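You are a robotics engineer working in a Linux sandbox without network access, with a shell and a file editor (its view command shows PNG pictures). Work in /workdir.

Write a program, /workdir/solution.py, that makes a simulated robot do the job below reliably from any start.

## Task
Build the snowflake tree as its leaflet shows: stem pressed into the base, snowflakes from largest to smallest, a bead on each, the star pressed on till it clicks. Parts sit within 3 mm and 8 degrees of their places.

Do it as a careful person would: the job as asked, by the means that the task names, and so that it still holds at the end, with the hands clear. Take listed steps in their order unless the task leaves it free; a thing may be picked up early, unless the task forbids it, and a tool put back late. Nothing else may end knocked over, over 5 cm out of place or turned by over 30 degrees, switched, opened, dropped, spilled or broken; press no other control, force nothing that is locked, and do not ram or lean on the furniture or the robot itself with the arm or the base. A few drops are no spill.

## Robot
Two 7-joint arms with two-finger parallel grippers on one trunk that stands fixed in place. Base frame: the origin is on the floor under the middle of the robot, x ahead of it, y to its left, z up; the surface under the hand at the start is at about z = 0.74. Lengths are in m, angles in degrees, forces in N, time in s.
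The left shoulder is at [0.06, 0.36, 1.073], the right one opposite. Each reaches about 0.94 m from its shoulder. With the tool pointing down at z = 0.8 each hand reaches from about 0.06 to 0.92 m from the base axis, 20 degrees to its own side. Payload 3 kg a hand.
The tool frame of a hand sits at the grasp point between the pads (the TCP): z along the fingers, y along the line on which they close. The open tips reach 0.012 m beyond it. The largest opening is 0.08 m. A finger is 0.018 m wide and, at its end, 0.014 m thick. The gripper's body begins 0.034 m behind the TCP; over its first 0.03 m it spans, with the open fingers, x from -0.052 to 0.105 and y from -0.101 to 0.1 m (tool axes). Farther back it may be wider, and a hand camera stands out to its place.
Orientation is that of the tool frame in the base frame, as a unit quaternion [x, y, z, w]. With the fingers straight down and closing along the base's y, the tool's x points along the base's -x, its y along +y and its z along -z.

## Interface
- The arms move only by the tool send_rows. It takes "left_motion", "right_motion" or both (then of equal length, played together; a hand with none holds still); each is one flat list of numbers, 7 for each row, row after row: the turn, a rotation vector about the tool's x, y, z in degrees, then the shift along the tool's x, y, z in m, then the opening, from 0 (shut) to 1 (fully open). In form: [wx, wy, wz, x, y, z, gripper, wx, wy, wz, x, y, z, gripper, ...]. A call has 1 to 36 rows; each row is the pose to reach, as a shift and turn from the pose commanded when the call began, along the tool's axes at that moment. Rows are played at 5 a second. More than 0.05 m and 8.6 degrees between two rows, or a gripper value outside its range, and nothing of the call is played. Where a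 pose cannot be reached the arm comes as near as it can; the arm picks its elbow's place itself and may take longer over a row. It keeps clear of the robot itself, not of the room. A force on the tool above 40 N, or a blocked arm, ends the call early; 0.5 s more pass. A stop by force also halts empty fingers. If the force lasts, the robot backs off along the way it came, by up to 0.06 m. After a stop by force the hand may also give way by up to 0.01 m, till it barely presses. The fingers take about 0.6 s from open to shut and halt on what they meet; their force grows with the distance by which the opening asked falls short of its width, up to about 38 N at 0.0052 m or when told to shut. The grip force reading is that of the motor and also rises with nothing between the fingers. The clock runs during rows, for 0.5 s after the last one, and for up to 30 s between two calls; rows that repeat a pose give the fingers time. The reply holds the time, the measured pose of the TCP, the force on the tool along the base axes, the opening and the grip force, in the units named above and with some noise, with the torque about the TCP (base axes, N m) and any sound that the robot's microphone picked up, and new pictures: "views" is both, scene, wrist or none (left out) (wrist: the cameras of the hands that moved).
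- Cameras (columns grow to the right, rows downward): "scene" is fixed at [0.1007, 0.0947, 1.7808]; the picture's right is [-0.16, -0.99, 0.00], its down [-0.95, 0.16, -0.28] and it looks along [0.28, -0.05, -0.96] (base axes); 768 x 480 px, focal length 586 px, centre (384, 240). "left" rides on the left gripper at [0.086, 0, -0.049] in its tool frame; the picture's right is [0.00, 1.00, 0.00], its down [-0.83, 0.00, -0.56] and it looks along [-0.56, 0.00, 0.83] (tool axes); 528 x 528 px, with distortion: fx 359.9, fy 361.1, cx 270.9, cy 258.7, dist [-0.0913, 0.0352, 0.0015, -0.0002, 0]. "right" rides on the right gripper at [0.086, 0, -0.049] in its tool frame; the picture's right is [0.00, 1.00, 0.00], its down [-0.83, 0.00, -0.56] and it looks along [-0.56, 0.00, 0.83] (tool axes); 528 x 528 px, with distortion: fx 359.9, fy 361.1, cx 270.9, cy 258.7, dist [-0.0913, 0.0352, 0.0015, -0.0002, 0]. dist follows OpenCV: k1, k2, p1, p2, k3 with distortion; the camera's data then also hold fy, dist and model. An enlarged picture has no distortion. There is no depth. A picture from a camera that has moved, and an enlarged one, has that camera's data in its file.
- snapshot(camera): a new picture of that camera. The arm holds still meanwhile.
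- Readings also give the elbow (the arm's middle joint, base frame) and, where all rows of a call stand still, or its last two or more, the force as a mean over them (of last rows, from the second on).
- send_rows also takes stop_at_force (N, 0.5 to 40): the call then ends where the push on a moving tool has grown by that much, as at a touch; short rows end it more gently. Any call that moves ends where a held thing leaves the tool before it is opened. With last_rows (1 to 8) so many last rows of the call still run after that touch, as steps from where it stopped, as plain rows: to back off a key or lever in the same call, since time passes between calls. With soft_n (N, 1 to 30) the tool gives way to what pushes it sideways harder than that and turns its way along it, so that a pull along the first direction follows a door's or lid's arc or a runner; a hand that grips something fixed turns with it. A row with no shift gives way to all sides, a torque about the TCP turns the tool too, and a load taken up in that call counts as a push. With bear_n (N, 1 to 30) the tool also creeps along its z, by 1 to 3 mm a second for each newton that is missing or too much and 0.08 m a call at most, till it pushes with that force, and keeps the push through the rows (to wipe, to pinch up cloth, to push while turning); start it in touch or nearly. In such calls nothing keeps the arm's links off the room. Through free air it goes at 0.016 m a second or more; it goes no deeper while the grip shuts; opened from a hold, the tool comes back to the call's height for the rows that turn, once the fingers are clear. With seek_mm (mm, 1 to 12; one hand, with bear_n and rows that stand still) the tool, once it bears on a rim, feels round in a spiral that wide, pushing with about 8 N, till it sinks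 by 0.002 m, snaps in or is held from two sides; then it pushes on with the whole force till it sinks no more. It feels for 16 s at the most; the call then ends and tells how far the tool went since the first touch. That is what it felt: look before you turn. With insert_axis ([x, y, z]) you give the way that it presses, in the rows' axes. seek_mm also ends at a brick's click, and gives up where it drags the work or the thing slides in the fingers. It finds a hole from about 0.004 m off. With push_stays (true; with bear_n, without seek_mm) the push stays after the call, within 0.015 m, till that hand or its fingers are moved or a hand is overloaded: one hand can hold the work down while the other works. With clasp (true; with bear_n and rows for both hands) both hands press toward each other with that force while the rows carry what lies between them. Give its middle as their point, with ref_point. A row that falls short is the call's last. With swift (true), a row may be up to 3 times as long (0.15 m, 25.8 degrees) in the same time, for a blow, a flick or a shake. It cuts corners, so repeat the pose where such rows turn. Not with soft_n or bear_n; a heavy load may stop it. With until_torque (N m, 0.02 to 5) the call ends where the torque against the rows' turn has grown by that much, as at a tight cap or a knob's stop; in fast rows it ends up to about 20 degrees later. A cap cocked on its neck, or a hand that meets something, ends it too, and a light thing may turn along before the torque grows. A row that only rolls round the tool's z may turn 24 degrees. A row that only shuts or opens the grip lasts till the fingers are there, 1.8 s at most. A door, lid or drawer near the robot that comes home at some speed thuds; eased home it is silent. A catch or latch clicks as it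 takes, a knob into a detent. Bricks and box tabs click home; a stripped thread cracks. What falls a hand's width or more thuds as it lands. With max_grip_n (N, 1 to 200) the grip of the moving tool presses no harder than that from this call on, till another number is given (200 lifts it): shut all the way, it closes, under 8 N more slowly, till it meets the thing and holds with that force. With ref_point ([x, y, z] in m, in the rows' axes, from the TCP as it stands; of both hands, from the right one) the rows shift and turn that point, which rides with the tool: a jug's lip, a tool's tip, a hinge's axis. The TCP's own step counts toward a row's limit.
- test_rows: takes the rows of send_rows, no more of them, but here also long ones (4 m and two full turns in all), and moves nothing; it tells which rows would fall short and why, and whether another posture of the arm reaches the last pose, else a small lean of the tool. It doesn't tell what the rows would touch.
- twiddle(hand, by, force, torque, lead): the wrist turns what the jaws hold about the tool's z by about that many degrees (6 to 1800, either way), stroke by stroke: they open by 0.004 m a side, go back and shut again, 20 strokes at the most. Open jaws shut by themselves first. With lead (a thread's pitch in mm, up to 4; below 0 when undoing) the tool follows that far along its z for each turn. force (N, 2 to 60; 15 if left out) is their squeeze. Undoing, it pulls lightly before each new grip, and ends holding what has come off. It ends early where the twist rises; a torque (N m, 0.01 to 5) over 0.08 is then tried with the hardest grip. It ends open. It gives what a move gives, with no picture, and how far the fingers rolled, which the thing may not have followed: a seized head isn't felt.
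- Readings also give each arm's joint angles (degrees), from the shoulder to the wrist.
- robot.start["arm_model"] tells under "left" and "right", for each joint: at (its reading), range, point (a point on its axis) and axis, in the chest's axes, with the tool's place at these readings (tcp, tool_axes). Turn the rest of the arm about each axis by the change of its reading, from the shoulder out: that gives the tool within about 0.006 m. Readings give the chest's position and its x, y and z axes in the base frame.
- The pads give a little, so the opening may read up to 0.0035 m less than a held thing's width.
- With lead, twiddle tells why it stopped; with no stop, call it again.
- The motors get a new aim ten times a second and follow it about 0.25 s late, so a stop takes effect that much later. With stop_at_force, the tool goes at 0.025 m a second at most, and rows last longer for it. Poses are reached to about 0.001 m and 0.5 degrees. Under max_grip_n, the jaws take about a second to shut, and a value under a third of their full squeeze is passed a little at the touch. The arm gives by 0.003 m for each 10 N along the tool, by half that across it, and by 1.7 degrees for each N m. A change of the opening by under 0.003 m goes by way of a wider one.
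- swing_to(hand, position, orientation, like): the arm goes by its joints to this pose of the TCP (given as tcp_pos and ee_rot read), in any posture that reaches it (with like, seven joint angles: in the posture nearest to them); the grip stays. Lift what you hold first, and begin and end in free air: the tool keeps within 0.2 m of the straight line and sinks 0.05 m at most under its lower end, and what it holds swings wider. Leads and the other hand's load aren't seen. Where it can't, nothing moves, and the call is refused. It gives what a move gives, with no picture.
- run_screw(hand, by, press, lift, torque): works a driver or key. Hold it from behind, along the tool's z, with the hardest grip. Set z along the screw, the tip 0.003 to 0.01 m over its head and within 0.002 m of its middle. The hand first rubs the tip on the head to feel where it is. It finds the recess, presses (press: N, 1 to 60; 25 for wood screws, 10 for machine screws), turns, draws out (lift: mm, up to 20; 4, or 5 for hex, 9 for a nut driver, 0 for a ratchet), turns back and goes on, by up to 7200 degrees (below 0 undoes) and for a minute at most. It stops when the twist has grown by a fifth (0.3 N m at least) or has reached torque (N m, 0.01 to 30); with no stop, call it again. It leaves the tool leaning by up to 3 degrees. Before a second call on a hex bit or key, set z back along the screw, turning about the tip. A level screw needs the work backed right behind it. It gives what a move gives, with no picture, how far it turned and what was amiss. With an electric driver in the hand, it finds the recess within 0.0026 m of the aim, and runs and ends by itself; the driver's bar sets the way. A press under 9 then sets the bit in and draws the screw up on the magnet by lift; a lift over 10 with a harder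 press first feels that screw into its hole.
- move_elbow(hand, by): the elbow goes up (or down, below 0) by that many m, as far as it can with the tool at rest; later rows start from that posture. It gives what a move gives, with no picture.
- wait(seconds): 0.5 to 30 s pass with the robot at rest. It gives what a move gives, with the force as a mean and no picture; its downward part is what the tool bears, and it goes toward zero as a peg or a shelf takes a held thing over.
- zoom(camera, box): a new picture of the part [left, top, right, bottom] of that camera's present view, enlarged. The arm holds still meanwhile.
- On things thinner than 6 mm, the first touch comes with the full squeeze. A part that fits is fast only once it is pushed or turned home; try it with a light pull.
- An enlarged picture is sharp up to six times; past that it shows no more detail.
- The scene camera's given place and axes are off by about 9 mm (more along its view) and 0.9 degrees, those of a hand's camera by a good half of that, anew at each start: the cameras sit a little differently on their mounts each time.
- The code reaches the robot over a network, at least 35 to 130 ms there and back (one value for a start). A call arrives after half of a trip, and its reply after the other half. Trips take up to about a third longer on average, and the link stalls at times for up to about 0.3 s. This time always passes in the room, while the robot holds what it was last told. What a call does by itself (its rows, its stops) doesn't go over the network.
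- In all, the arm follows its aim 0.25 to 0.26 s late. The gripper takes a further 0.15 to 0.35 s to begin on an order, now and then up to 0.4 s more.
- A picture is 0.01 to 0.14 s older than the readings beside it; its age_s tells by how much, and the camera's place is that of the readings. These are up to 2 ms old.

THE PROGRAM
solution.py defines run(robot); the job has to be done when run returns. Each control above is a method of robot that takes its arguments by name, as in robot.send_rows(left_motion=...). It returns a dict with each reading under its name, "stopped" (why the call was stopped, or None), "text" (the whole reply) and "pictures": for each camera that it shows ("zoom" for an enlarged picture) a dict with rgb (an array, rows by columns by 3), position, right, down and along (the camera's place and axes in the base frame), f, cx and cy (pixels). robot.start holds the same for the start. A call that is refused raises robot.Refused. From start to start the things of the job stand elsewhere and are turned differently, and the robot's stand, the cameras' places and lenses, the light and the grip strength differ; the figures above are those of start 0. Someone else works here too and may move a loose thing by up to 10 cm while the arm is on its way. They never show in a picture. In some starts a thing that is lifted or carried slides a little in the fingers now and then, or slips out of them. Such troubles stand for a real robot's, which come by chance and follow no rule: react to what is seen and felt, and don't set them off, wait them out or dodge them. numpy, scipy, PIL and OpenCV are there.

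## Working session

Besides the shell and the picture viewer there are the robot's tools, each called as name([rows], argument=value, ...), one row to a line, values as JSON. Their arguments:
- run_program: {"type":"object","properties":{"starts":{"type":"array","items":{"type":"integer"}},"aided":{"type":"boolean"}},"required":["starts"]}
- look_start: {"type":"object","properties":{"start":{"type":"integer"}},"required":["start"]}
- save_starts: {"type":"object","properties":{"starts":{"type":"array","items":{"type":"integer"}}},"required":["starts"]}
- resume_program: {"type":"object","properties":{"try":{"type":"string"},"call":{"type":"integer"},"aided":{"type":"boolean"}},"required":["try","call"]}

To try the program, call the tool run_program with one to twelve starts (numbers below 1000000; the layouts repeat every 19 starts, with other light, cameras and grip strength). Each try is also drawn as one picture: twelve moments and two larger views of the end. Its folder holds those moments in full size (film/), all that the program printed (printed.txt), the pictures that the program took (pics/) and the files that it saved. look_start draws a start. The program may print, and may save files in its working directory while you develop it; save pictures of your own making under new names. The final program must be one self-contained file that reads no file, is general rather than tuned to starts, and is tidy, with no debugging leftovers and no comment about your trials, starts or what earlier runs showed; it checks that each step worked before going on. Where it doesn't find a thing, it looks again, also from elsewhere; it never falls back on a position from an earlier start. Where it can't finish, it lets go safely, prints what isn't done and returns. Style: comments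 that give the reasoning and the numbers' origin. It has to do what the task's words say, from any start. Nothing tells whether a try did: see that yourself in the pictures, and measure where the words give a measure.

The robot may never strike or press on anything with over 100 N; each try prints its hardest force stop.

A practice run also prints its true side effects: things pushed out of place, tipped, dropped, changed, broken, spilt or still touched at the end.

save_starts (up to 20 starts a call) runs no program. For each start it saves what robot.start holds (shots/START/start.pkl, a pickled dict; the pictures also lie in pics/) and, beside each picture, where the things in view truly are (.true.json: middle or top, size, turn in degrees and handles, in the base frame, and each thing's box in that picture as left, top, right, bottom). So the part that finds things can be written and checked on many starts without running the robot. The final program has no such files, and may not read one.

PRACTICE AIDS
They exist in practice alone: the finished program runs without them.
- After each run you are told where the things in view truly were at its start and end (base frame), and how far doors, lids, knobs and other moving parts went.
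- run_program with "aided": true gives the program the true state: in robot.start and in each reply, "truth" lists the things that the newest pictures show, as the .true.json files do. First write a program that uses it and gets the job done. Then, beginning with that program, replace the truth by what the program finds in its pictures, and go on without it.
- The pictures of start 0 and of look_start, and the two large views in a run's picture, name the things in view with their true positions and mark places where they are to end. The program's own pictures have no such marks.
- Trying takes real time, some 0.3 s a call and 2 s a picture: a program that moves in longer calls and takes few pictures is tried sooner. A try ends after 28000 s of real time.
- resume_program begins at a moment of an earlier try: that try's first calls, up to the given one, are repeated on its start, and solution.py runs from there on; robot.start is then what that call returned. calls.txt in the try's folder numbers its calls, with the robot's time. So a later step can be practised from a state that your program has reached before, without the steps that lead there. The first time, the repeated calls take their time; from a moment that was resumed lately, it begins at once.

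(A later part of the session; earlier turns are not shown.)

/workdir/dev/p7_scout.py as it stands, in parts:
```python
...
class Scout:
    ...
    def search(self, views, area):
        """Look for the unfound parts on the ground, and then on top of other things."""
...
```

run_program(starts=[2,6,21,25], aided=true)

```text
start 2: the program ran to its end; ended at 492 s after 251 calls; force stops 0; side effects: none; picture: runs/033_start2/film.png
truly, at the start (base frame, m): huge green snowflake middle [0.685, 0.25, 0.766], turned -90.0 degrees; red wooden bead middle [0.778, 0.244, 0.747], turned 43.0 degrees; large white snowflake middle [0.69, -0.305, 0.766], turned -67.0 degrees; red wooden bead middle [0.45, 0.013, 0.759], turned 151.0 degrees; large green snowflake middle [0.54, 0.24, 0.766], turned -44.0 degrees; red wooden bead middle [0.442, -0.204, 0.759], turned 137.0 degrees; medium white snowflake middle [0.55, -0.3, 0.766], turned -21.0 degrees; red wooden bead middle [0.531, 0.008, 0.759], turned -172.0 degrees; medium green snowflake middle [0.7, 0.115, 0.766], turned 2.0 degrees; red wooden bead middle [0.53, 0.075, 0.759], turned -81.0 degrees; small white snowflake middle [0.705, -0.175, 0.766], turned 25.0 degrees; red wooden bead middle [0.412, 0.165, 0.747], turned -88.0 degrees; small green snowflake middle [0.59, 0.12, 0.766], turned 48.0 degrees; red wooden bead middle [0.734, -0.021, 0.759], turned -86.0 degrees; tree stem middle [0.6, -0.18, 0.845], turned -90.0 degrees; gold star topper middle [0.485, -0.225, 0.783], turned -90.0 degrees
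truly, at the end (base frame, m): huge green snowflake middle [0.641, -0.03, 0.8], turned -91.0 degrees; red wooden bead middle [0.64, -0.031, 0.81], turned 61.0 degrees; large white snowflake middle [0.69, -0.305, 0.766], turned -67.0 degrees; red wooden bead middle [0.45, 0.013, 0.759], turned 151.0 degrees; large green snowflake middle [0.54, 0.24, 0.766], turned -44.0 degrees; red wooden bead middle [0.442, -0.204, 0.759], turned 137.0 degrees; medium white snowflake middle [0.55, -0.3, 0.766], turned -21.0 degrees; red wooden bead middle [0.531, 0.008, 0.759], turned -172.0 degrees; medium green snowflake middle [0.7, 0.115, 0.766], turned 2.0 degrees; red wooden bead middle [0.53, 0.075, 0.759], turned -82.0 degrees; small white snowflake middle [0.705, -0.175, 0.766], turned 25.0 degrees; red wooden bead middle [0.412, 0.165, 0.747], turned -88.0 degrees; small green snowflake middle [0.59, 0.12, 0.766], turned 48.0 degrees; red wooden bead middle [0.734, -0.021, 0.759], turned -87.0 degrees; tree stem middle [0.64, -0.031, 0.852], turned -89.0 degrees; gold star topper middle [0.485, -0.225, 0.783], turned -90.0 degrees
Stopped, because experiment over. Not done: flake 2, bead 2, flake 3, bead 3, flake 4, bead 4, flake 5, bead 5, flake 6, bead 6, flake 7, bead 7, star.

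start 6: the program ran to its end; ended at 1154 s after 542 calls; force stops 0; side effects: none; picture: runs/033_start6/film.png
truly, at the start (base frame, m): huge green snowflake middle [0.735, 0.25, 0.766], turned -90.0 degrees; red wooden bead middle [0.839, 0.156, 0.75], turned -13.0 degrees; large white snowflake middle [0.74, -0.305, 0.766], turned -67.0 degrees; red wooden bead middle [0.499, 0.019, 0.759], turned -7.0 degrees; large green snowflake middle [0.59, 0.24, 0.766], turned -44.0 degrees; red wooden bead middle [0.829, 0.222, 0.747], turned 164.0 degrees; medium white snowflake middle [0.6, -0.3, 0.766], turned -21.0 degrees; red wooden bead middle [0.465, -0.135, 0.747], turned 69.0 degrees; medium green snowflake middle [0.75, 0.115, 0.766], turned 2.0 degrees; red wooden bead middle [0.648, -0.144, 0.759], turned 93.0 degrees; small white snowflake middle [0.755, -0.175, 0.766], turned 25.0 degrees; red wooden bead middle [0.611, 0.054, 0.759], turned 7.0 degrees; small green snowflake middle [0.64, 0.12, 0.766], turned 48.0 degrees; red wooden bead middle [0.679, 0.056, 0.759], turned 167.0 degrees; tree stem middle [0.65, -0.18, 0.845], turned -90.0 degrees; gold star topper middle [0.535, -0.225, 0.783], turned -90.0 degrees
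truly, at the end (base frame, m): huge green snowflake middle [0.689, -0.03, 0.8], turned -90.0 degrees; red wooden bead middle [0.69, -0.03, 0.825], turned 35.0 degrees; large white snowflake middle [0.74, -0.305, 0.766], turned -67.0 degrees; red wooden bead middle [0.499, 0.019, 0.759], turned -7.0 degrees; large green snowflake middle [0.59, 0.24, 0.766], turned -44.0 degrees; red wooden bead middle [0.69, -0.03, 0.81], turned 168.0 degrees; medium white snowflake middle [0.6, -0.3, 0.766], turned -21.0 degrees; red wooden bead middle [0.465, -0.135, 0.747], turned 69.0 degrees; medium green snowflake middle [0.75, 0.115, 0.766], turned 2.0 degrees; red wooden bead middle [0.648, -0.144, 0.759], turned 93.0 degrees; small white snowflake middle [0.755, -0.175, 0.766], turned 25.0 degrees; red wooden bead middle [0.689, -0.03, 0.855], turned -12.0 degrees; small green snowflake middle [0.64, 0.12, 0.766], turned 48.0 degrees; red wooden bead middle [0.69, -0.031, 0.84], turned 150.0 degrees; tree stem middle [0.69, -0.03, 0.852], turned -86.0 degrees; gold star topper middle [0.535, -0.225, 0.783], turned -90.0 degrees
truly, parts that move: red mailer right back ear turns from 90 (shut) to 0 (open) degrees: 0 at the start, 0 to 0 on the way, 0 at the end; red mailer right inner wall turns from 90 (shut) to 0 (open) degrees: 0 at the start, 0 to 0 on the way, 0 at the end; red mailer right front ear turns from 90 (shut) to 0 (open) degrees: -0 at the start, -0 to -0 on the way, -0 at the end
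bead 1: it is on the tree, but not in its seat
bead: it is not seen in its seat
bead 1: it is on the tree, but not in its seat
bead: it is not seen in its seat
bead 1: no hand gets at it as it seems to lie
bead 1: no hand gets at it as it seems to lie
Stopped, because bead 1 would not go on. Not done: bead 1, flake 2, bead 2, flake 3, bead 3, flake 4, bead 4, flake 5, bead 5, flake 6, bead 6, flake 7, bead 7, star.

start 21: the program ran to its end; ended at 708 s after 354 calls; force stops 0; side effects: none; picture: runs/033_start21/film.png
truly, at the start (base frame, m): huge green snowflake middle [0.685, 0.25, 0.766], turned -90.0 degrees; red wooden bead middle [0.778, 0.244, 0.747], turned 43.0 degrees; large white snowflake middle [0.69, -0.305, 0.766], turned -67.0 degrees; red wooden bead middle [0.45, 0.013, 0.759], turned 151.0 degrees; large green snowflake middle [0.54, 0.24, 0.766], turned -44.0 degrees; red wooden bead middle [0.442, -0.204, 0.759], turned 137.0 degrees; medium white snowflake middle [0.55, -0.3, 0.766], turned -21.0 degrees; red wooden bead middle [0.531, 0.008, 0.759], turned -172.0 degrees; medium green snowflake middle [0.7, 0.115, 0.766], turned 2.0 degrees; red wooden bead middle [0.53, 0.075, 0.759], turned -81.0 degrees; small white snowflake middle [0.705, -0.175, 0.766], turned 25.0 degrees; red wooden bead middle [0.412, 0.165, 0.747], turned -88.0 degrees; small green snowflake middle [0.59, 0.12, 0.766], turned 48.0 degrees; red wooden bead middle [0.734, -0.021, 0.759], turned -86.0 degrees; tree stem middle [0.6, -0.18, 0.845], turned -90.0 degrees; gold star topper middle [0.485, -0.225, 0.783], turned -90.0 degrees
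truly, at the end (base frame, m): huge green snowflake middle [0.64, -0.029, 0.8], turned -91.0 degrees; red wooden bead middle [0.639, -0.029, 0.81], turned 28.0 degrees; large white snowflake middle [0.69, -0.305, 0.766], turned -67.0 degrees; red wooden bead middle [0.45, 0.013, 0.759], turned 151.0 degrees; large green snowflake middle [0.54, 0.24, 0.766], turned -44.0 degrees; red wooden bead middle [0.442, -0.204, 0.759], turned 137.0 degrees; medium white snowflake middle [0.55, -0.3, 0.766], turned -21.0 degrees; red wooden bead middle [0.531, 0.008, 0.759], turned -172.0 degrees; medium green snowflake middle [0.7, 0.115, 0.766], turned 2.0 degrees; red wooden bead middle [0.53, 0.075, 0.759], turned -81.0 degrees; small white snowflake middle [0.705, -0.175, 0.766], turned 25.0 degrees; red wooden bead middle [0.412, 0.165, 0.747], turned -88.0 degrees; small green snowflake middle [0.59, 0.12, 0.766], turned 48.0 degrees; red wooden bead middle [0.734, -0.021, 0.759], turned -86.0 degrees; tree stem middle [0.639, -0.029, 0.852], turned -87.0 degrees; gold star topper middle [0.485, -0.225, 0.783], turned -90.0 degrees
bead: it is not where it was seen
bead: it is not where it was seen
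bead: it is not where it was seen
Stopped, because experiment over. Not done: flake 2, bead 2, flake 3, bead 3, flake 4, bead 4, flake 5, bead 5, flake 6, bead 6, flake 7, bead 7, star.

start 25: the program ran to its end; ended at 426 s after 220 calls; force stops 0; side effects: none; picture: runs/033_start25/film.png
truly, at the start (base frame, m): huge green snowflake middle [0.735, 0.25, 0.766], turned -90.0 degrees; red wooden bead middle [0.839, 0.156, 0.75], turned -13.0 degrees; large white snowflake middle [0.74, -0.305, 0.766], turned -67.0 degrees; red wooden bead middle [0.499, 0.019, 0.759], turned -7.0 degrees; large green snowflake middle [0.59, 0.24, 0.766], turned -44.0 degrees; red wooden bead middle [0.829, 0.222, 0.747], turned 164.0 degrees; medium white snowflake middle [0.6, -0.3, 0.766], turned -21.0 degrees; red wooden bead middle [0.465, -0.135, 0.747], turned 69.0 degrees; medium green snowflake middle [0.75, 0.115, 0.766], turned 2.0 degrees; red wooden bead middle [0.648, -0.144, 0.759], turned 93.0 degrees; small white snowflake middle [0.755, -0.175, 0.766], turned 25.0 degrees; red wooden bead middle [0.611, 0.054, 0.759], turned 7.0 degrees; small green snowflake middle [0.64, 0.12, 0.766], turned 48.0 degrees; red wooden bead middle [0.679, 0.056, 0.759], turned 167.0 degrees; tree stem middle [0.65, -0.18, 0.845], turned -90.0 degrees; gold star topper middle [0.535, -0.225, 0.783], turned -90.0 degrees
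truly, at the end (base frame, m): huge green snowflake middle [0.689, -0.03, 0.8], turned -90.0 degrees; red wooden bead middle [0.839, 0.156, 0.75], turned -13.0 degrees; large white snowflake middle [0.74, -0.305, 0.766], turned -67.0 degrees; red wooden bead middle [0.499, 0.019, 0.759], turned -7.0 degrees; large green snowflake middle [0.59, 0.24, 0.766], turned -44.0 degrees; red wooden bead middle [0.689, -0.03, 0.81], turned 161.0 degrees; medium white snowflake middle [0.6, -0.3, 0.766], turned -21.0 degrees; red wooden bead middle [0.465, -0.135, 0.747], turned 69.0 degrees; medium green snowflake middle [0.75, 0.115, 0.766], turned 2.0 degrees; red wooden bead middle [0.648, -0.144, 0.759], turned 93.0 degrees; small white snowflake middle [0.755, -0.175, 0.766], turned 25.0 degrees; red wooden bead middle [0.611, 0.054, 0.759], turned 7.0 degrees; small green snowflake middle [0.64, 0.12, 0.766], turned 48.0 degrees; red wooden bead middle [0.679, 0.056, 0.759], turned 167.0 degrees; tree stem middle [0.689, -0.03, 0.852], turned -90.0 degrees; gold star topper middle [0.535, -0.225, 0.783], turned -90.0 degrees
Stopped, because experiment over. Not done: flake 2, bead 2, flake 3, bead 3, flake 4, bead 4, flake 5, bead 5, flake 6, bead 6, flake 7, bead 7, star.
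```

```bash
cd /workdir; for s in 6; do echo "=== $s"; sed -n '/PUT/,$p' runs/033_start$s/log.txt | grep -v "travel\|tree True\|move_elbow\|test_rows" | cut -c1-170 | head -150; done
```

```text
=== 6
[65 92s] PUT [0.8287 0.2218 0.7469] to [0.8297 0.295  0.7514]
[65 92s] push_out ['stem']
[73 142s]   fit003 inspect bead q 0.74 d [-0.1  1.3 -0.9] 8.4 deg tilt 8.3 ERR [-0.4  1.1 -1. ] yaw -0.0 truetilt 0
[73 142s]   fit004 inspect bead q 0.91 d [ 0.1 -1.2 -0. ] 3.1 deg tilt 1.0 ERR [-0.3 -0.  -0.1] yaw -0.0 truetilt 0
[78 160s] look_round ['stem']
[91 176s]   fit005 miss_knocked bead q 0.90 d [-0.4  0.2  0.2] 8.2 deg tilt 29.9 ERR [-0.8 -1.1  0.4] yaw 0.0 truetilt 150
[91 176s]   fit006 miss_knocked flake q 0.70 d [-0.1 -0.2  0.6] 0.7 deg tilt 0.7 ERR [-0.2 -0.4 -0. ] yaw 0.0 truetilt 0
[91 176s]   found bead [0.8271 0.2932 0.7469] tilt 0 ERR [-0.9 -0.8 -0.1] yaw 0.0 truetilt 0
[91 176s] sweep ['stem']
[91 176s]   push_out True cpu 3.9
[94 185s]   choose stem right [ 0.65  -0.18   0.919] head -165 tilt 0 cost 1.4 fall 0.000 cpu 1.2
[94 185s] pick ['stem']
[99 193s]   fit007 inspect stem q 0.77 d [ 0.1 -0.2 -0. ] 2.3 deg tilt 0.1 ERR [ 0.4 -0.2 -0.1] yaw 0.0 truetilt 0
[102 200s]   fit008 is_still_there stem q 0.80 d [ 0.3  0.3 -0.1] 0.8 deg tilt 0.7 ERR [-0.1 -0.2 -0.2] yaw 0.0 truetilt 0
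[104 203s] press_home ['stem']
[107 207s]   fit009 inspect_load stem q 0.94 d [ 0.2 -0.3 -0.7] 0.8 deg tilt 0.4 ERR [ 0.6 -0.3 -0.9] yaw -0.0 truetilt 0
[107 207s]   fit010 inspect_tree base q 0.93 d [-0.2 -0.1  0.2] 0.0 deg tilt 0.0 
[109 208s]   fit011 inspect_load stem q 0.94 d [ 0.5  0.4 -0.3] 0.6 deg tilt 0.6 ERR [ 0.9 -0.1 -1.7] yaw -0.0 truetilt 0
[113 211s]   fit012 inspect_load stem q 0.94 d [-0.3  0.3 -0.2] 0.6 deg tilt 0.1 ERR [ 0.6  0.1 -2.1] yaw -0.0 truetilt 0
[113 211s]   bring [ 0.69  -0.03   0.926] head -161 tilt 0 fall 0.000 cpu 0.6
[114 215s]     send_rows right {'stop_at_force': 4} [0.6905, -0.0296, 0.9344] [0.2, 1.2, -1.0] 0.006 stopped in row 15 (right hand): the force on the tool changed by as m
[116 221s]     send_rows right {'stop_at_force': 16} [0.6902, -0.0301, 0.9262] [0.2, 0.4, 8.5] 0.006 None heard: snap
[117 224s]     send_rows right {'stop_at_force': 16} [0.6921, -0.0287, 0.9252] [0.1, -1.0, 0.2] 0.006 stopped in row 10 (right hand): the force on the tool changed by as 
[122 230s]   fit013 check_seat stem q 0.96 d [ 0.   0.1 -0.3] 0.4 deg tilt 0.3 ERR [-0.6 -0.4 -1.4] yaw -0.0 truetilt 0
[122 230s]   check_seat True cpu 0.1
[122 230s]   fit014 inspect_tree stem q 0.92 d [0.1 0.3 1.4] 0.4 deg tilt 0.4 ERR [-1.3 -0.5  0.3] yaw -0.0 truetilt 0
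[124 235s]   choose flake 1 left [0.716 0.217 0.771] head 60 tilt 0 cost 8.1 fall 0.066 cpu 0.3
[124 235s] pick ['flake 1']
[128 243s]   fit015 inspect flake q 0.93 d [-0.3 -0.6  0.1] 0.4 deg tilt 0.4 ERR [-0.4 -0.7 -0.5] yaw 0.1 truetilt 0
[133 251s]   fit016 is_still_there flake q 0.97 d [0.  0.3 0.1] 0.3 deg tilt 0.3 ERR [-0.3 -0.5 -0.5] yaw 0.0 truetilt 0
[135 254s] thread ['flake 1']
[138 260s]   fit017 inspect_load flake q 1.00 d [0.3 0.2 0.3] 0.5 deg tilt 0.3 ERR [ 0.2 -0.5 -0.8] yaw -0.4 truetilt 0
[138 260s]   fit018 inspect_tree stem q 0.60 d [ 0.8  0.6 -0.2] 0.3 deg tilt 0.4 ERR [-0.1 -0.4 -1.3] yaw -0.0 truetilt 0
[142 263s]   fit019 inspect_load flake q 1.00 d [-0.1  0.   0.1] 0.2 deg tilt 0.6 ERR [-0.8 -0.9 -0.5] yaw 0.1 truetilt 1
[142 263s]   bring [ 0.672 -0.063  0.805] head 60 tilt 0 fall 0.066 cpu 0.5
[144 266s]   fit020 inspect_load flake q 1.00 d [ 0.   0.2 -0.2] 0.2 deg tilt 0.1 ERR [ 0.3 -1.2 -0.8] yaw 0.1 truetilt 0
[148 274s]   fit021 check_seat flake q 0.86 d [-0.7  0.2  1. ] 0.8 deg tilt 0.7 ERR [ 0.5 -0.3  0.4] yaw 0.1 truetilt 0
[148 274s]   check_seat True cpu 0.1
[148 274s]   fit022 inspect_tree stem q 0.89 d [-0.5 -0.1  0.4] 0.5 deg tilt 0.3 ERR [-0.3 -1.2 -0.7] yaw -0.0 truetilt 0
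[148 274s]   choose NONE cpu 6.7
[148 274s] set_aside ['bead 1']
[148 274s]   choose NONE cpu 5.8
[148 274s] push_out ['bead 1']
[153 300s]   fit023 inspect bead q 0.99 d [ 0.6 -1.4 -0.3] 1.1 deg tilt 1.1 ERR [-0.3 -2.1 -0.4] yaw -0.0 truetilt 0
[153 300s]   fit024 inspect bead q 0.99 d [ 0.   0.1 -0. ] 0.4 deg tilt 0.0 ERR [-0.3 -2.  -0.1] yaw -0.0 truetilt 0
[158 310s]     send_rows left {'stop_at_force': 3} [0.8315, 0.3016, 0.757] [-0.3, -0.1, -0.3] 0.0003 stopped in row 8 (left hand): the force on the tool changed by as muc
[160 315s] look_round ['bead 1']
[171 328s]   found bead [0.8277 0.267  0.7469] tilt 0 ERR [-0.3 -1.  -0.1] yaw -0.0 truetilt 0
[171 328s] sweep ['bead 1']
[171 328s]   push_out True cpu 3.2
[171 328s]   choose NONE cpu 7.7
[171 328s] set_aside ['bead 1']
[171 328s]   choose NONE cpu 6.3
[171 328s] push_out ['bead 1']
[180 358s]   fit025 inspect bead q 0.97 d [ 0.3  1.7 -1.1] 4.3 deg tilt 4.2 ERR [ 0.   0.7 -1.2] yaw 0.0 truetilt 0
[180 358s]   fit026 inspect bead q 0.92 d [ 0.  -1.1 -0.2] 2.2 deg tilt 2.2 ERR [ 0.  -0.4 -0.3] yaw 0.0 truetilt 0
[185 371s] look_round ['bead 1']
[198 387s]   fit027 miss_knocked bead q 0.88 d [-0.2  0.1  0.1] 11.1 deg tilt 31.0 ERR [-0.6 -1.2  0.4] yaw 0.0 truetilt 150
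[198 387s]   found bead [0.8276 0.2396 0.7469] tilt 0 ERR [-0.4 -0.4 -0.1] yaw -0.0 truetilt 0
[198 387s] sweep ['bead 1']
[198 387s]   push_out True cpu 3.6
[199 387s]   choose bead left [0.827 0.24  0.756] head -0 tilt 8 cost 23.1 fall 0.095 cpu 12.3
[199 387s] pick ['bead 1']
[203 406s]   fit028 inspect bead q 0.88 d [-1.1 -0.2 -0.4] 3.1 deg tilt 2.4 ERR [-1.5 -0.6 -0.4] yaw 0.0 truetilt 0
[203 406s]   fit029 inspect bead q 0.88 d [ 0.4  0.  -0. ] 3.1 deg tilt 1.3 ERR [-1.1 -0.6 -0.1] yaw 0.0 truetilt 0
[208 414s]   fit030 is_still_there bead q 0.84 d [0.5 0.  0.1] 1.3 deg tilt 1.2 ERR [-0.6 -0.5 -0. ] yaw 0.0 truetilt 0
[210 419s] thread ['bead 1']
[213 426s]   fit031 inspect_load bead q 0.96 d [ 1.  -0.9  1. ] 0.7 deg tilt 0.7 ERR [ 0.6 -0.3 -0.2] yaw -0.0 truetilt 0
[213 426s]   fit032 inspect_tree stem q 1.00 d [-0.   0.   0.1] 0.1 deg tilt 0.2 ERR [-0.2 -1.2 -1. ] yaw 0.0 truetilt 0
[217 430s]   fit033 inspect_load bead q 0.99 d [0.5 0.2 0.2] 0.5 deg tilt 0.3 ERR [ 0.4 -0.4  0.3] yaw -0.0 truetilt 1
[217 430s]   bring [ 0.688 -0.029  0.817] head 1 tilt 9 fall 0.095 cpu 0.6
[219 432s]   fit034 inspect_load bead q 0.99 d [ 0.4 -0.  -0.1] 0.2 deg tilt 0.3 ERR [ 0.4 -0.5  0.4] yaw 0.0 truetilt 1
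[221 437s]     send_rows left {} [0.6877, -0.03, 0.9114] [0.1, 0.7, 0.2] 0.0296 None heard: thud
[223 439s]   fit035 check_seat bead q 0.64 d [-0.4 -0.5  1.5] 8.9 deg tilt 8.8 ERR [ 0.6 -0.8  0.4] yaw 0.0 truetilt 0
[223 439s]   check_seat True cpu 0.1
[223 439s]   fit036 inspect_tree stem q 0.92 d [-0.6  0.   0.5] 0.4 deg tilt 0.2 ERR [-0.8 -0.7 -0.6] yaw 0.0 truetilt 0
[224 439s]   choose bead left [0.838 0.155 0.757] head 162 tilt 17 cost 24.3 fall 0.097 cpu 12.6
[224 439s] pick ['bead 1']
[229 463s]   fit037 inspect bead q 0.82 d [ 3.7 -1.1 -2.7] 19.9 deg tilt 25.7 ERR [ 3.2 -2.3 -2.5] yaw 0.0 truetilt 150
[229 463s]   fit038 inspect bead q 0.78 d [ 1.1 -0.3 -0.7] 0.6 deg tilt 25.3 ERR [ 1.4 -1.7 -1.4] yaw -0.0 truetilt 150
[230 463s]   choose bead left [0.84  0.155 0.757] head 165 tilt 17 cost 27.4 fall 0.095 cpu 7.8
[230 463s] pick ['bead 1']
[234 476s]   fit039 inspect bead q 0.91 d [-0.2  0.4  0.3] 15.4 deg tilt 32.1 ERR [ 1.2 -1.3 -1.1] yaw 0.0 truetilt 150
[234 476s]   fit040 inspect bead q 0.93 d [ 0.3 -0.1 -0.2] 0.6 deg tilt 32.0 ERR [ 0.5 -1.1 -0.6] yaw 0.0 truetilt 150
[237 476s]   choose bead left [0.839 0.155 0.757] head 165 tilt 17 cost 26.3 fall 0.097 cpu 11.4
[237 476s] pick ['bead 1']
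[241 493s]   fit041 inspect bead q 0.93 d [ 0.5 -0.9  0. ] 1.0 deg tilt 32.0 ERR [ 0.9 -2.  -0.6] yaw -0.0 truetilt 150
[241 493s]   fit042 inspect bead q 0.92 d [ 0.2 -0.  -0.1] 0.3 deg tilt 31.9 ERR [ 0.7 -1.9 -0.4] yaw -0.0 truetilt 150
[245 500s]   fit043 is_still_there bead q 0.83 d [ 0.1 -0.   0.2] 1.0 deg tilt 32.0 ERR [ 0.8 -2.  -0.2] yaw 0.0 truetilt 150
[247 504s] thread ['bead 1']
[250 510s]   fit044 inspect_load bead q 0.85 d [-0.4 -0.7  1.6] 4.7 deg tilt 4.6 ERR [ 0.4 -1.2 -1.1] yaw -0.0 truetilt 175
[250 510s]   fit045 inspect_tree stem q 0.96 d [ 0.  -0.1 -0.1] 0.1 deg tilt 0.5 ERR [-0.6 -0.7 -1.2] yaw 0.0 truetilt 0
[254 513s]   fit046 inspect_load bead q 0.95 d [-0.2 -0.1  0.1] 0.4 deg tilt 0.4 ERR [-0.1 -0.9 -0.4] yaw 0.0 truetilt 179
[254 513s]   bring [ 0.691 -0.029  0.815] head -148 tilt 12 fall 0.098 cpu 0.6
[256 516s]   fit047 inspect_load bead q 0.94 d [-0.4 -0.2  0. ] 0.2 deg tilt 0.4 ERR [-0.9 -1.  -0.3] yaw -0.0 truetilt 179
[260 522s]   fit048 check_seat bead q 0.21 d [-0.6  0.4  7.8] 9.2 deg tilt 8.6 ERR [ 0.2 -0.2  6.7] yaw 0.0 truetilt 0
[260 522s]   check_seat False cpu 0.1
[262 525s] look_round ['bead 1']
[281 555s]   fit049 check_seat bead q 0.43 d [-0.2  0.5 -0.2] 2.6 deg tilt 2.3 ERR [ 0.6 -0.1 -1.3] yaw 0.0 truetilt 0
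[281 555s]   check_seat False cpu 0.2
[281 555s]   fit050 miss_knocked bead q 0.96 d [0.2 0.1 0.4] 1.5 deg tilt 1.2 ERR [ 0.3 -0.   0.3] yaw -0.0 truetilt 0
[281 555s]   fit051 miss_knocked bead q 0.90 d [0.1 0.1 0.6] 0.7 deg tilt 0.2 ERR [ 0.2 -0.   0.5] yaw 0.0 truetilt 0
[281 555s]   fit052 miss_knocked bead q 0.00 d [0. 0. 0.] 0.0 deg tilt 8.8 ERR [ 0.6 -0.8  0.4] yaw 0.0 truetilt 0
[281 555s]   MISSING bead 1 0.0
[281 555s]   MISSING bead 1 0.015
[281 555s]   MISSING bead 1 0.03
[281 555s]   MISSING bead 1 0.045
[281 555s]   MISSING bead 1 0.06
[281 555s]   MISSING bead 1 0.075
[281 555s] sweep ['bead 1']
[281 555s] look_round ['bead 1']
[301 592s]   MISSING bead 1 0.0
[301 592s]   MISSING bead 1 0.015
[301 592s]   MISSING bead 1 0.03
[301 592s]   MISSING bead 1 0.045
[301 592s]   MISSING bead 1 0.06
[301 592s]   MISSING bead 1 0.075
[301 592s] look_round ['bead 1']
[319 631s]   MISSING bead 1 0.0
[319 631s]   MISSING bead 1 0.015
[319 631s]   MISSING bead 1 0.03
[319 631s]   MISSING bead 1 0.045
[319 631s]   MISSING bead 1 0.06
[319 631s]   MISSING bead 1 0.075
[319 631s] look_round ['bead 1']
[333 661s]   MISSING bead 1 0.0
[333 661s]   found bead [0.5117 0.0103 0.7748] tilt 71 ERR [12.7 -8.7 15.8] yaw -0.0 truetilt 0
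[336 691s]   choose bead left [0.679 0.058 0.769] head -90 tilt 40 cost 12.3 fall 0.031 cpu 20.5
[336 691s] pick ['bead 1']
[341 703s]   fit053 inspect bead q 1.00 d [-0.1 -0.3  1.5] 1.5 deg tilt 1.4 ERR [-0.  -0.4  1.4] yaw 0.0 truetilt 0
[341 703s]   fit054 inspect bead q 1.00 d [-0.   0.3  0.3] 1.0 deg tilt 1.0 ERR [-0.1 -0.1  0.2] yaw -0.0 truetilt 0
[345 710s]   fit055 is_still_there bead q 0.89 d [ 0.  -0.2  0.2] 1.3 deg tilt 1.3 ERR [-0.  -0.3  0.1] yaw 0.0 truetilt 0
[347 714s] thread ['bead 1']
[351 721s]   fit056 inspect_load bead q 0.89 d [ 0.1 -0.2  1.6] 3.6 deg tilt 3.5 ERR [ 0.2 -0.5  0.3] yaw 0.0 truetilt 4
[351 721s]   fit057 inspect_tree stem q 0.85 d [-0.4  0.1  0.2] 0.4 deg tilt 0.3 ERR [-0.7 -0.1 -0.9] yaw -0.0 truetilt 0
[355 725s]   fit058 inspect_load bead q 0.82 d [-0.2  0.1  0.2] 0.6 deg tilt 0.4 ERR [ 0.1 -0.6 -0. ] yaw 0.0 truetilt 2
[355 725s]   bring [ 0.69  -0.028  0.818] head -107 tilt 42 fall 0.030 cpu 0.6
[357 727s]   fit059 inspect_load bead q 0.83 d [-0.1 -0.   0.3] 0.6 deg tilt 0.6 ERR [-0.2 -1.   0.8] yaw 0.0 truetilt 2
[362 738s]   fit060 check_seat bead q 0.47 d [ 0.6  0.5 21.5] 1.3 deg tilt 1.4 ERR [ 0.5 -0.8  5.4] yaw 0.0 truetilt 180
[362 738s]   check_seat True cpu 0.1
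[362 738s]   fit061 inspect_tree stem q 0.81 d [-0.4  0.2  0.2] 0.9 deg tilt 0.5 ERR [-0.7 -0.4 -0.9] yaw -0.0 truetilt 0
[366 770s]   choose bead right [0.609 0.054 0.769] head -0 tilt 40 cost 12.1 fall 0.031 cpu 22.9
[366 770s] pick ['bead 1']
[371 781s]   fit062 inspect bead q 1.00 d [0.  0.2 1.2] 1.2 deg tilt 1.2 ERR [0.2 0.  1.1] yaw -0.0 truetilt 0
[371 781s]   fit063 inspect bead q 1.00 d [-0.2  0.   0.2] 0.8 deg tilt 0.8 ERR [-0.   0.1  0.1] yaw -0.0 truetilt 0
[375 788s]   fit064 is_still_there bead q 0.98 d [-0.1 -0.   0.2] 1.1 deg tilt 1.1 ERR [-0.1  0.   0.1] yaw -0.0 truetilt 0
[377 792s] thread ['bead 1']
[380 797s]   fit065 inspect_load bead q 0.88 d [-0.3 -0.1  1.8] 2.5 deg tilt 2.5 ERR [-0.3 -0.1 -0.6] yaw 0.0 truetilt 3
[380 797s]   fit066 inspect_tree stem q 0.73 d [-0.1  0.6  0.3] 0.4 deg tilt 0.1 ERR [-1.   0.3 -0.8] yaw 0.0 truetilt 0
[384 800s]   fit067 inspect_load bead q 0.89 d [ 0.  -0.   0.5] 0.5 deg tilt 0.7 ERR [ 0.2 -0.4  0.3] yaw -0.0 truetilt 2
```

```bash
cd /workdir; python - <<'E'
import glob,re,numpy as np,collections
D=collections.defaultdict(list)
for f in sorted(glob.glob('runs/0[12]*/log.txt')+glob.glob('runs/03[012]*/log.txt')):
    for l in open(f):
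        m=re.search(r'check_seat (\w+) q ([\d.]+) d \[\s*([-\d.]+)\s+([-\d.]+)\s+([-\d.]+)\s*\] ([\d.]+) deg tilt ([\d.]+)',l)
        if m: D[m[1]].append([float(x) for x in m.groups()[1:]]+[f])
for k,v in D.items():
    a=np.array([x[:6] for x in v]); print(k,len(a),'q pct',np.percentile(a[:,0],[0,1,5,50]).round(2),'dz',np.percentile(a[:,3],[0,1,50,99,100]).round(1),'tilt',np.percentile(a[:,5],[50,95,99,100]).round(1))
    for x in v:
        if x[0]<.62 or x[5]>4.5 or abs(x[3])>3.8: print('   ',x)
E
grep -n "GOOD_FIT\b.*=\|FAINT_FIT.*=" dev/p3_shapes.py | head -3
for s in 2 21 25; do echo "=== $s"; sed -n '/PUT/,$p' runs/033_start$s/log.txt | grep  "PUT\|found\|choose bead\|choose NONE\|MISHAP\|inspect bead\|push_out \[\|check_seat bead\|send_rows left" | cut -c1-150 | head -50; done
```

```text
stem 75 q pct [0.   0.   0.   0.96] dz [-3.3 -3.  -0.3  2.3  2.5] tilt [0.3 1.9 3.2 3.4]
    [0.0, 0.0, 0.0, 0.0, 0.0, 0.0, 'runs/018_start10/log.txt']
    [0.0, 0.0, 0.0, 0.0, 0.0, 0.0, 'runs/018_start14/log.txt']
    [0.0, 0.0, 0.0, 0.0, 0.0, 0.0, 'runs/021_start23/log.txt']
    [0.0, 0.0, 0.0, 0.0, 0.0, 0.0, 'runs/021_start36/log.txt']
    [0.0, 0.0, 0.0, 0.0, 0.0, 0.0, 'runs/021_start37/log.txt']
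    [0.0, 0.0, 0.0, 0.0, 0.0, 0.0, 'runs/022_start47/log.txt']
    [0.0, 0.0, 0.0, 0.0, 0.0, 0.0, 'runs/024_start23/log.txt']
    [0.0, 0.0, 0.0, 0.0, 0.0, 0.0, 'runs/024_start36/log.txt']
    [0.0, 0.0, 0.0, 0.0, 0.0, 0.0, 'runs/024_start37/log.txt']
    [0.0, 0.0, 0.0, 0.0, 0.0, 0.0, 'runs/024_start70/log.txt']
    [0.0, 0.0, 0.0, 0.0, 0.0, 0.0, 'runs/025_start23/log.txt']
    [0.0, 0.0, 0.0, 0.0, 0.0, 0.0, 'runs/025_start41/log.txt']
flake 399 q pct [0.   0.   0.07 0.73] dz [-3.4 -1.   0.5  2.2  4.4] tilt [0.6 1.4 2.5 7.9]
    [0.59, 0.5, -0.3, 0.9, 0.5, 0.3, 'runs/017_start3/log.txt']
    [0.6, -0.5, -1.9, 0.1, 1.3, 0.9, 'runs/019_start20/log.txt']
    [0.06, 0.1, 1.0, -1.8, 1.5, 0.7, 'runs/019_start31/log.txt']
    [0.04, -0.4, 0.4, -1.0, 5.2, 2.5, 'runs/021_start23/log.txt']
    [0.0, 0.0, 0.0, 0.0, 0.0, 0.5, 'runs/021_start34/log.txt']
    [0.58, -0.4, -0.2, -0.4, 3.3, 0.7, 'runs/021_start34/log.txt']
    [0.0, 0.0, 0.0, 0.0, 0.0, 0.5, 'runs/021_start47/log.txt']
    [0.0, 0.0, 0.0, 0.0, 0.0, 0.2, 'runs/022_start13/log.txt']
    [0.0, 0.0, 0.0, 0.0, 0.0, 0.5, 'runs/022_start8/log.txt']
    [0.0, 0.0, 0.0, 0.0, 0.0, 0.5, 'runs/022_start8/log.txt']
    [0.0, 0.0, 0.0, 0.0, 0.0, 0.5, 'runs/022_start8/log.txt']
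    [0.52, -0.1, 0.5, 1.3, 7.9, 7.9, 'runs/022_start8/log.txt']
    [0.71, 0.1, 1.3, 4.0, 4.9, 4.6, 'runs/022_start8/log.txt']
    [0.08, 0.3, 0.6, 0.9, 2.7, 1.3, 'runs/022_start8/log.txt']
    [0.05, 1.0, 0.9, -2.0, 0.5, 0.9, 'runs/022_start8/log.txt']
    [0.0, 0.0, 0.0, 0.0, 0.0, 0.3, 'runs/024_start23/log.txt']
    [0.07, -0.4, -0.0, -3.4, 0.9, 0.8, 'runs/024_start37/log.txt']
    [0.0, 0.0, 0.0, 0.0, 0.0, 0.2, 'runs/024_start37/log.txt']
    [0.61, 0.2, -0.7, 0.9, 0.6, 0.7, 'runs/024_start47/log.txt']
    [0.0, 0.0, 0.0, 0.0, 0.0, 0.4, 'runs/024_start47/log.txt']
    [0.07, 0.7, 0.3, 0.7, 1.0, 0.8, 'runs/025_start23/log.txt']
    [0.0, 0.0, 0.0, 0.0, 0.0, 0.4, 'runs/025_start23/log.txt']
    [0.05, -0.2, 0.0, -0.9, 0.9, 0.5, 'runs/025_start23/log.txt']
    [0.07, 1.1, -0.4, -1.8, 1.1, 0.5, 'runs/025_start36/log.txt']
    [0.0, 0.0, 0.0, 0.0, 0.0, 0.3, 'runs/025_start45/log.txt']
    [0.0, 0.0, 0.0, 0.0, 0.0, 0.1, 'runs/025_start45/log.txt']
    [0.0, 0.0, 0.0, 0.0, 0.0, 0.4, 'runs/025_start54/log.txt']
    [0.6, 0.1, 0.7, 1.2, 1.2, 0.7, 'runs/025_start54/log.txt']
    [0.57, -0.3, 0.8, 0.2, 0.7, 0.6, 'runs/025_start54/log.txt']
    [0.61, -0.5, 0.3, 0.1, 1.2, 0.8, 'runs/025_start70/log.txt']
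    [0.0, 0.0, 0.0, 0.0, 0.0, 0.2, 'runs/025_start70/log.txt']
    [0.52, -1.2, 2.7, 4.4, 0.8, 1.5, 'runs/025_start70/log.txt']
    [0.6, -0.9, 0.2, 0.5, 1.1, 0.4, 'runs/026_start115/log.txt']
    [0.61, -0.1, -0.3, 0.5, 0.8, 0.9, 'runs/026_start120/log.txt']
    [0.0, 0.0, 0.0, 0.0, 0.0, 1.1, 'runs/026_start123/log.txt']
bead 382 q pct [0.   0.   0.   0.78] dz [-2.3 -1.5  0.3  2.7  4.5] tilt [0.8 1.9 2.7 4.1]
    [0.0, 0.0, 0.0, 0.0, 0.0, 0.1, 'runs/018_start14/log.txt']
    [0.0, 0.0, 0.0, 0.0, 0.0, 0.1, 'runs/021_start23/log.txt']
    [0.0, 0.0, 0.0, 0.0, 0.0, 0.2, 'runs/021_start23/log.txt']
    [0.0, 0.0, 0.0, 0.0, 0.0, 0.0, 'runs/021_start30/log.txt']
    [0.0, 0.0, 0.0, 0.0, 0.0, 0.1, 'runs/021_start34/log.txt']
    [0.0, 0.0, 0.0, 0.0, 0.0, 0.5, 'runs/021_start36/log.txt']
    [0.0, 0.0, 0.0, 0.0, 0.0, 0.1, 'runs/021_start36/log.txt']
    [0.0, 0.0, 0.0, 0.0, 0.0, 0.8, 'runs/021_start47/log.txt']
    [0.0, 0.0, 0.0, 0.0, 0.0, 0.3, 'runs/022_start8/log.txt']
    [0.0, 0.0, 0.0, 0.0, 0.0, 0.3, 'runs/022_start8/log.txt']
    [0.8, -0.2, 1.0, 4.5, 4.0, 4.1, 'runs/022_start8/log.txt']
    [0.0, 0.0, 0.0, 0.0, 0.0, 0.2, 'runs/024_start23/log.txt']
    [0.0, 0.0, 0.0, 0.0, 0.0, 0.5, 'runs/024_start23/log.txt']
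    [0.0, 0.0, 0.0, 0.0, 0.0, 0.4, 'runs/024_start36/log.txt']
    [0.0, 0.0, 0.0, 0.0, 0.0, 0.5, 'runs/024_start36/log.txt']
    [0.0, 0.0, 0.0, 0.0, 0.0, 0.5, 'runs/024_start37/log.txt']
    [0.0, 0.0, 0.0, 0.0, 0.0, 0.4, 'runs/024_start37/log.txt']
    [0.0, 0.0, 0.0, 0.0, 0.0, 0.5, 'runs/024_start37/log.txt']
    [0.0, 0.0, 0.0, 0.0, 0.0, 0.2, 'runs/024_start37/log.txt']
    [0.0, 0.0, 0.0, 0.0, 0.0, 0.6, 'runs/024_start47/log.txt']
    [0.0, 0.0, 0.0, 0.0, 0.0, 0.2, 'runs/024_start47/log.txt']
    [0.0, 0.0, 0.0, 0.0, 0.0, 0.4, 'runs/024_start47/log.txt']
    [0.0, 0.0, 0.0, 0.0, 0.0, 0.5, 'runs/024_start8/log.txt']
    [0.0, 0.0, 0.0, 0.0, 0.0, 0.3, 'runs/024_start8/log.txt']
    [0.0, 0.0, 0.0, 0.0, 0.0, 0.2, 'runs/025_start36/log.txt']
    [0.0, 0.0, 0.0, 0.0, 0.0, 0.5, 'runs/025_start45/log.txt']
    [0.0, 0.0, 0.0, 0.0, 0.0, 0.4, 'runs/032_start21/log.txt']
star 43 q pct [0.   0.   0.   0.84] dz [-0.6 -0.3  0.8  4.3  6. ] tilt [0.4 1.  4.1 6.1]
    [0.0, 0.0, 0.0, 0.0, 0.0, 0.1, 'runs/021_start30/log.txt']
    [0.0, 0.0, 0.0, 0.0, 0.0, 0.4, 'runs/021_start47/log.txt']
    [0.0, 0.0, 0.0, 0.0, 0.0, 0.3, 'runs/022_start13/log.txt']
    [0.0, 0.0, 0.0, 0.0, 0.0, 0.4, 'runs/024_start23/log.txt']
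    [0.0, 0.0, 0.0, 0.0, 0.0, 0.3, 'runs/024_start36/log.txt']
    [0.0, 0.0, 0.0, 0.0, 0.0, 0.4, 'runs/025_start45/log.txt']
    [0.18, -2.7, 1.4, 6.0, 37.2, 6.1, 'runs/025_start70/log.txt']
84:FAINT_FIT, GOOD_FIT, PLAIN_FIT = 0.2, 0.45, 0.8
=== 2
[64 88s] PUT [0.778  0.244  0.7468] to [0.779  0.2951 0.7513]
[64 88s] push_out ['stem']
[71 131s]   fit003 inspect bead q 0.90 d [ 0.6  0.2 -0.1] 2.8 deg tilt 1.9 ERR [ 0.5  0.2 -0.4] yaw 0.0 truetilt 0
[71 131s]   fit004 inspect bead q 0.90 d [ 0.  -0.2  0. ] 1.9 deg tilt 1.2 ERR [ 0.6  0.  -0.2] yaw 0.0 truetilt 0
[92 164s]   found bead [0.7798 0.2944 0.7468] tilt 0 ERR [ 0.8 -0.6 -0.2] yaw 0.0 truetilt 0
[148 258s]   choose NONE cpu 7.3
[148 258s]   choose NONE cpu 7.4
[148 258s] push_out ['bead 1']
[153 289s]   fit021 inspect bead q 1.00 d [ 0.5 -1.2  0.1] 0.7 deg tilt 0.5 ERR [ 1.3 -1.8 -0.1] yaw -0.0 truetilt 0
[153 289s]   fit022 inspect bead q 1.00 d [ 0.  -0.1  0. ] 1.1 deg tilt 0.0 ERR [ 1.3 -1.9 -0.2] yaw -0.0 truetilt 0
[157 296s]     send_rows left {'stop_at_force': 3} [0.7835, 0.3131, 0.7569] [0.9, 1.1, 0.4] 0.0 stopped in row 3 (left hand): the force on the tool ch
[158 298s]     send_rows left {'stop_at_force': 3} [0.783, 0.3103, 0.756] [0.9, 0.1, 1.7] 0.0 stopped in row 3 (left hand): the force on the tool chan
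[174 319s]   found bead [0.7806 0.2906 0.7468] tilt 0 ERR [ 0.6 -0.4 -0.2] yaw 0.0 truetilt 0
[174 319s]   choose NONE cpu 5.6
[174 319s]   choose NONE cpu 7.2
[174 319s] push_out ['bead 1']
[179 345s]   fit023 inspect bead q 0.99 d [ 0.4 -1.2  0.1] 1.2 deg tilt 1.1 ERR [ 1.  -1.6 -0.2] yaw -0.0 truetilt 0
[179 345s]   fit024 inspect bead q 1.00 d [ 0. -0. -0.] 0.3 deg tilt 0.0 ERR [ 1.  -1.6 -0.2] yaw 0.0 truetilt 0
[182 353s]     send_rows left {'stop_at_force': 3} [0.7878, 0.296, 0.7562] [-0.2, 0.2, -0.3] 0.0 stopped in row 10 (left hand): the force on the tool 
[183 354s]     send_rows left {'stop_at_force': 3} [0.7886, 0.2936, 0.7564] [-0.2, 0.1, -0.5] 0.0 stopped in row 3 (left hand): the force on the tool 
[198 375s]   found bead [0.7868 0.2734 0.7468] tilt 0 ERR [ 0.8 -0.6 -0.2] yaw 0.0 truetilt 0
[198 375s]   choose NONE cpu 8.4
[198 375s]   choose NONE cpu 8.7
[198 375s] push_out ['bead 1']
[203 404s]   fit025 inspect bead q 1.00 d [ 0.4 -1.2 -0.1] 1.1 deg tilt 1.1 ERR [ 1.1 -1.8 -0.3] yaw 0.0 truetilt 0
[203 404s]   fit026 inspect bead q 1.00 d [-0.   0.1 -0. ] 0.1 deg tilt 0.0 ERR [ 1.1 -1.7 -0.2] yaw -0.0 truetilt 0
[207 412s]     send_rows left {'stop_at_force': 3} [0.7857, 0.2912, 0.756] [0.8, -0.5, -0.3] 0.0 stopped in row 3 (left hand): the force on the tool c
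[208 414s]     send_rows left {'stop_at_force': 3} [0.7884, 0.2836, 0.7555] [0.1, -0.4, 0.4] 0.0 stopped in row 6 (left hand): the force on the tool c
[224 435s]   found bead [0.7907 0.2635 0.7468] tilt 0 ERR [ 0.7 -0.5 -0.2] yaw -0.0 truetilt 0
[225 435s]   choose bead left [0.789 0.263 0.757] head 30 tilt 40 cost 18.9 fall 0.029 cpu 9.1
[229 452s]   fit027 inspect bead q 0.96 d [-0.1 -0.2  0.6] 2.8 deg tilt 2.7 ERR [ 0.6 -0.7  0.4] yaw 0.0 truetilt 0
[229 452s]   fit028 inspect bead q 0.96 d [-0.  -0.1  0.1] 1.8 deg tilt 1.6 ERR [ 0.5 -0.7 -0.1] yaw 0.0 truetilt 0
[249 485s]   fit034 check_seat bead q 0.82 d [ 0.8 -0.5  1.4] 1.8 deg tilt 1.2 ERR [0.9 0.3 0.2] yaw -0.0 truetilt 0
=== 21
[66 92s] PUT [0.7783 0.2443 0.7468] to [0.7793 0.295  0.7513]
[66 92s] push_out ['stem']
[73 135s]   fit003 inspect bead q 0.79 d [-0.   2.  -0.9] 9.8 deg tilt 9.6 ERR [ 0.3  2.2 -1.2] yaw 0.0 truetilt 0
[73 135s]   fit004 inspect bead q 0.94 d [ 0.2 -1.   0. ] 4.6 deg tilt 1.1 ERR [ 0.4  1.3 -0.2] yaw -0.0 truetilt 0
[94 169s]   found bead [0.7804 0.2944 0.7468] tilt 0 ERR [ 0.4 -0.6 -0.2] yaw 0.0 truetilt 0
[154 267s]   choose NONE cpu 7.0
[154 267s]   choose NONE cpu 5.2
[154 267s] push_out ['bead 1']
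[159 293s]   fit024 inspect bead q 0.00 d [0. 0. 0.] 0.0 deg tilt 0.0 ERR [ 0.4 -0.6 -0.2] yaw 0.0 truetilt 0
[159 293s]   fit025 inspect bead q 0.00 d [0. 0. 0.] 0.0 deg tilt 0.0 ERR [ 0.4 -0.6 -0.2] yaw 0.0 truetilt 0
[159 293s] MISHAP in push_out it is not where it was seen
[176 316s]   found bead [0.7802 0.2945 0.7468] tilt 0 ERR [ 0.2 -0.5 -0.2] yaw -0.0 truetilt 0
[176 316s]   choose NONE cpu 7.4
[176 316s]   choose NONE cpu 9.0
[176 316s] push_out ['bead 1']
[181 344s]   fit026 inspect bead q 1.00 d [ 0.6 -0.8  0. ] 0.7 deg tilt 0.2 ERR [ 0.8 -1.3 -0.2] yaw 0.0 truetilt 0
[181 344s]   fit027 inspect bead q 0.98 d [-0. -0.  0.] 0.1 deg tilt 0.0 ERR [ 0.8 -1.4 -0.2] yaw 0.0 truetilt 0
[185 352s]     send_rows left {'stop_at_force': 3} [0.784, 0.3088, 0.7562] [-0.8, 0.2, -0.2] 0.0 stopped in row 5 (left hand): the force on the tool c
[186 354s]     send_rows left {'stop_at_force': 3} [0.7845, 0.3023, 0.757] [-0.5, -0.6, -1.1] 0.0 stopped in row 5 (left hand): the force on the tool 
[202 376s]   found bead [0.78   0.2845 0.7468] tilt 0 ERR [ 1.  -0.5 -0.2] yaw -0.0 truetilt 0
[202 376s]   choose NONE cpu 9.6
[202 376s]   choose NONE cpu 7.7
[202 376s] push_out ['bead 1']
[207 402s]   fit028 inspect bead q 0.00 d [0. 0. 0.] 0.0 deg tilt 0.0 ERR [ 1.  -0.5 -0.2] yaw -0.0 truetilt 0
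[207 402s]   fit029 inspect bead q 0.00 d [0. 0. 0.] 0.0 deg tilt 0.0 ERR [ 1.  -0.5 -0.2] yaw -0.0 truetilt 0
[207 402s] MISHAP in push_out it is not where it was seen
[224 426s]   found bead [0.7798 0.2846 0.7468] tilt 0 ERR [ 0.8 -0.4 -0.2] yaw 0.0 truetilt 0
[224 426s]   choose NONE cpu 8.2
[224 426s]   choose NONE cpu 8.4
[224 426s] push_out ['bead 1']
[229 452s]   fit030 inspect bead q 1.00 d [ 0.5 -1.1  0. ] 0.4 deg tilt 0.3 ERR [ 1.3 -1.5 -0.2] yaw -0.0 truetilt 0
[229 452s]   fit031 inspect bead q 1.00 d [ 0.1 -0.  -0. ] 0.3 deg tilt 0.0 ERR [ 1.4 -1.5 -0.2] yaw 0.0 truetilt 0
[233 460s]     send_rows left {'stop_at_force': 3} [0.7841, 0.2991, 0.7557] [1.0, 1.4, -0.4] 0.0 stopped in row 5 (left hand): the force on the tool c
[234 462s]     send_rows left {'stop_at_force': 3} [0.7845, 0.2952, 0.7565] [0.2, -0.6, 0.3] 0.0 stopped in row 4 (left hand): the force on the tool c
[250 484s]   found bead [0.7799 0.2771 0.7468] tilt 0 ERR [-0.1  0.1 -0.2] yaw 0.0 truetilt 0
[250 484s]   choose NONE cpu 6.8
[250 484s]   choose NONE cpu 6.7
[250 484s] push_out ['bead 1']
[255 507s]   fit032 inspect bead q 1.00 d [ 0.4 -0.9  0. ] 20.0 deg tilt 20.0 ERR [ 0.3 -0.7 -0.2] yaw 0.0 truetilt 0
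[255 507s]   fit033 inspect bead q 1.00 d [ 0.  -0.2  0. ] 0.1 deg tilt 20.0 ERR [0.3 0.2 1.8] yaw 0.0 truetilt 0
[260 516s]     send_rows left {'stop_at_force': 3} [0.7841, 0.2917, 0.757] [-0.3, 0.0, 0.5] 0.0 stopped in row 5 (left hand): the force on the tool ch
[261 517s]     send_rows left {'stop_at_force': 3} [0.7844, 0.2905, 0.7566] [0.5, -1.1, 1.1] 0.0 stopped in row 3 (left hand): the force on the tool c
[276 538s]   found bead [0.7797 0.2721 0.7468] tilt 0 ERR [ 0.7  0.1 -0.2] yaw -0.0 truetilt 0
[276 538s]   choose NONE cpu 8.7
[276 538s]   choose NONE cpu 8.8
[276 538s] push_out ['bead 1']
[281 566s]   fit034 inspect bead q 0.00 d [0. 0. 0.] 0.0 deg tilt 0.0 ERR [ 0.7  0.1 -0.2] yaw -0.0 truetilt 0
[281 566s]   fit035 inspect bead q 0.00 d [0. 0. 0.] 0.0 deg tilt 0.0 ERR [ 0.7  0.1 -0.2] yaw -0.0 truetilt 0
[281 566s] MISHAP in push_out it is not where it was seen
[298 589s]   found bead [0.7799 0.272  0.7468] tilt 0 ERR [ 0.9  0.  -0.2] yaw -0.0 truetilt 0
=== 25
[63 87s] PUT [0.8289 0.2228 0.7466] to [0.8299 0.2958 0.7511]
[63 87s] push_out ['stem']
[71 136s]   fit003 inspect bead q 0.93 d [ 0.5  1.1 -0.5] 2.1 deg tilt 2.1 ERR [ 0.4  1.9 -0.9] yaw 0.0 truetilt 0
[71 136s]   fit004 inspect bead q 0.92 d [ 0.  -0.6 -0.1] 1.9 deg tilt 1.3 ERR [ 0.4  1.3 -0.5] yaw -0.0 truetilt 0
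[91 170s]   found bead [0.8286 0.2949 0.7466] tilt 0 ERR [-0.4 -0.1 -0.4] yaw 0.0 truetilt 0
[146 267s]   choose NONE cpu 6.2
[146 267s]   choose NONE cpu 5.5
[146 267s] push_out ['bead 1']
[151 293s]   fit022 inspect bead q 0.95 d [ 1.1 -1.2 -0.5] 2.0 deg tilt 2.0 ERR [ 0.6 -1.3 -0.9] yaw -0.0 truetilt 0
[151 293s]   fit023 inspect bead q 0.87 d [ 0.   0.2 -0. ] 0.4 deg tilt 0.2 ERR [ 0.6 -1.1 -0.4] yaw -0.0 truetilt 0
[156 302s]     send_rows left {'stop_at_force': 3} [0.8323, 0.3114, 0.7566] [-0.1, 0.1, -0.4] 0.0 stopped in row 4 (left hand): the force on the tool 
[157 305s]     send_rows left {'stop_at_force': 3} [0.8329, 0.2908, 0.7568] [-0.1, 0.6, 0.6] 0.0 stopped in row 12 (left hand): the force on the tool 
[169 320s]   found bead [0.8288 0.273  0.7466] tilt 0 ERR [-0.2  0.  -0.4] yaw -0.0 truetilt 0
[169 320s]   choose NONE cpu 4.9
[169 320s]   choose NONE cpu 6.0
[169 320s] push_out ['bead 1']
[178 348s]   fit024 inspect bead q 0.96 d [ 0.5  1.7 -1.2] 4.7 deg tilt 4.4 ERR [ 0.2  1.7 -1.6] yaw -0.0 truetilt 0
[178 348s]   fit025 inspect bead q 0.94 d [ 0.  -1.1 -0.2] 2.5 deg tilt 2.4 ERR [ 0.3  0.6 -0.7] yaw -0.0 truetilt 0
[196 376s]   found bead [0.8295 0.2467 0.7466] tilt 0 ERR [ 0.5  0.7 -0.4] yaw 0.0 truetilt 0
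[197 376s]   choose bead left [0.831 0.247 0.757] head 15 tilt 24 cost 29.0 fall 0.092 cpu 7.9
[201 391s]   fit027 inspect bead q 0.89 d [ 0.2 -0.4  0.2] 1.8 deg tilt 1.8 ERR [ 0.7  0.4 -0.2] yaw 0.0 truetilt 0
[201 391s]   fit028 inspect bead q 0.90 d [-0. -0.  0.] 1.0 deg tilt 1.0 ERR [ 0.7  0.3 -0.4] yaw 0.0 truetilt 0
[218 418s]   fit034 check_seat bead q 0.78 d [-0.3  0.3  1.8] 1.8 deg tilt 1.7 ERR [1.  0.8 0.4] yaw -0.0 truetilt 0
```

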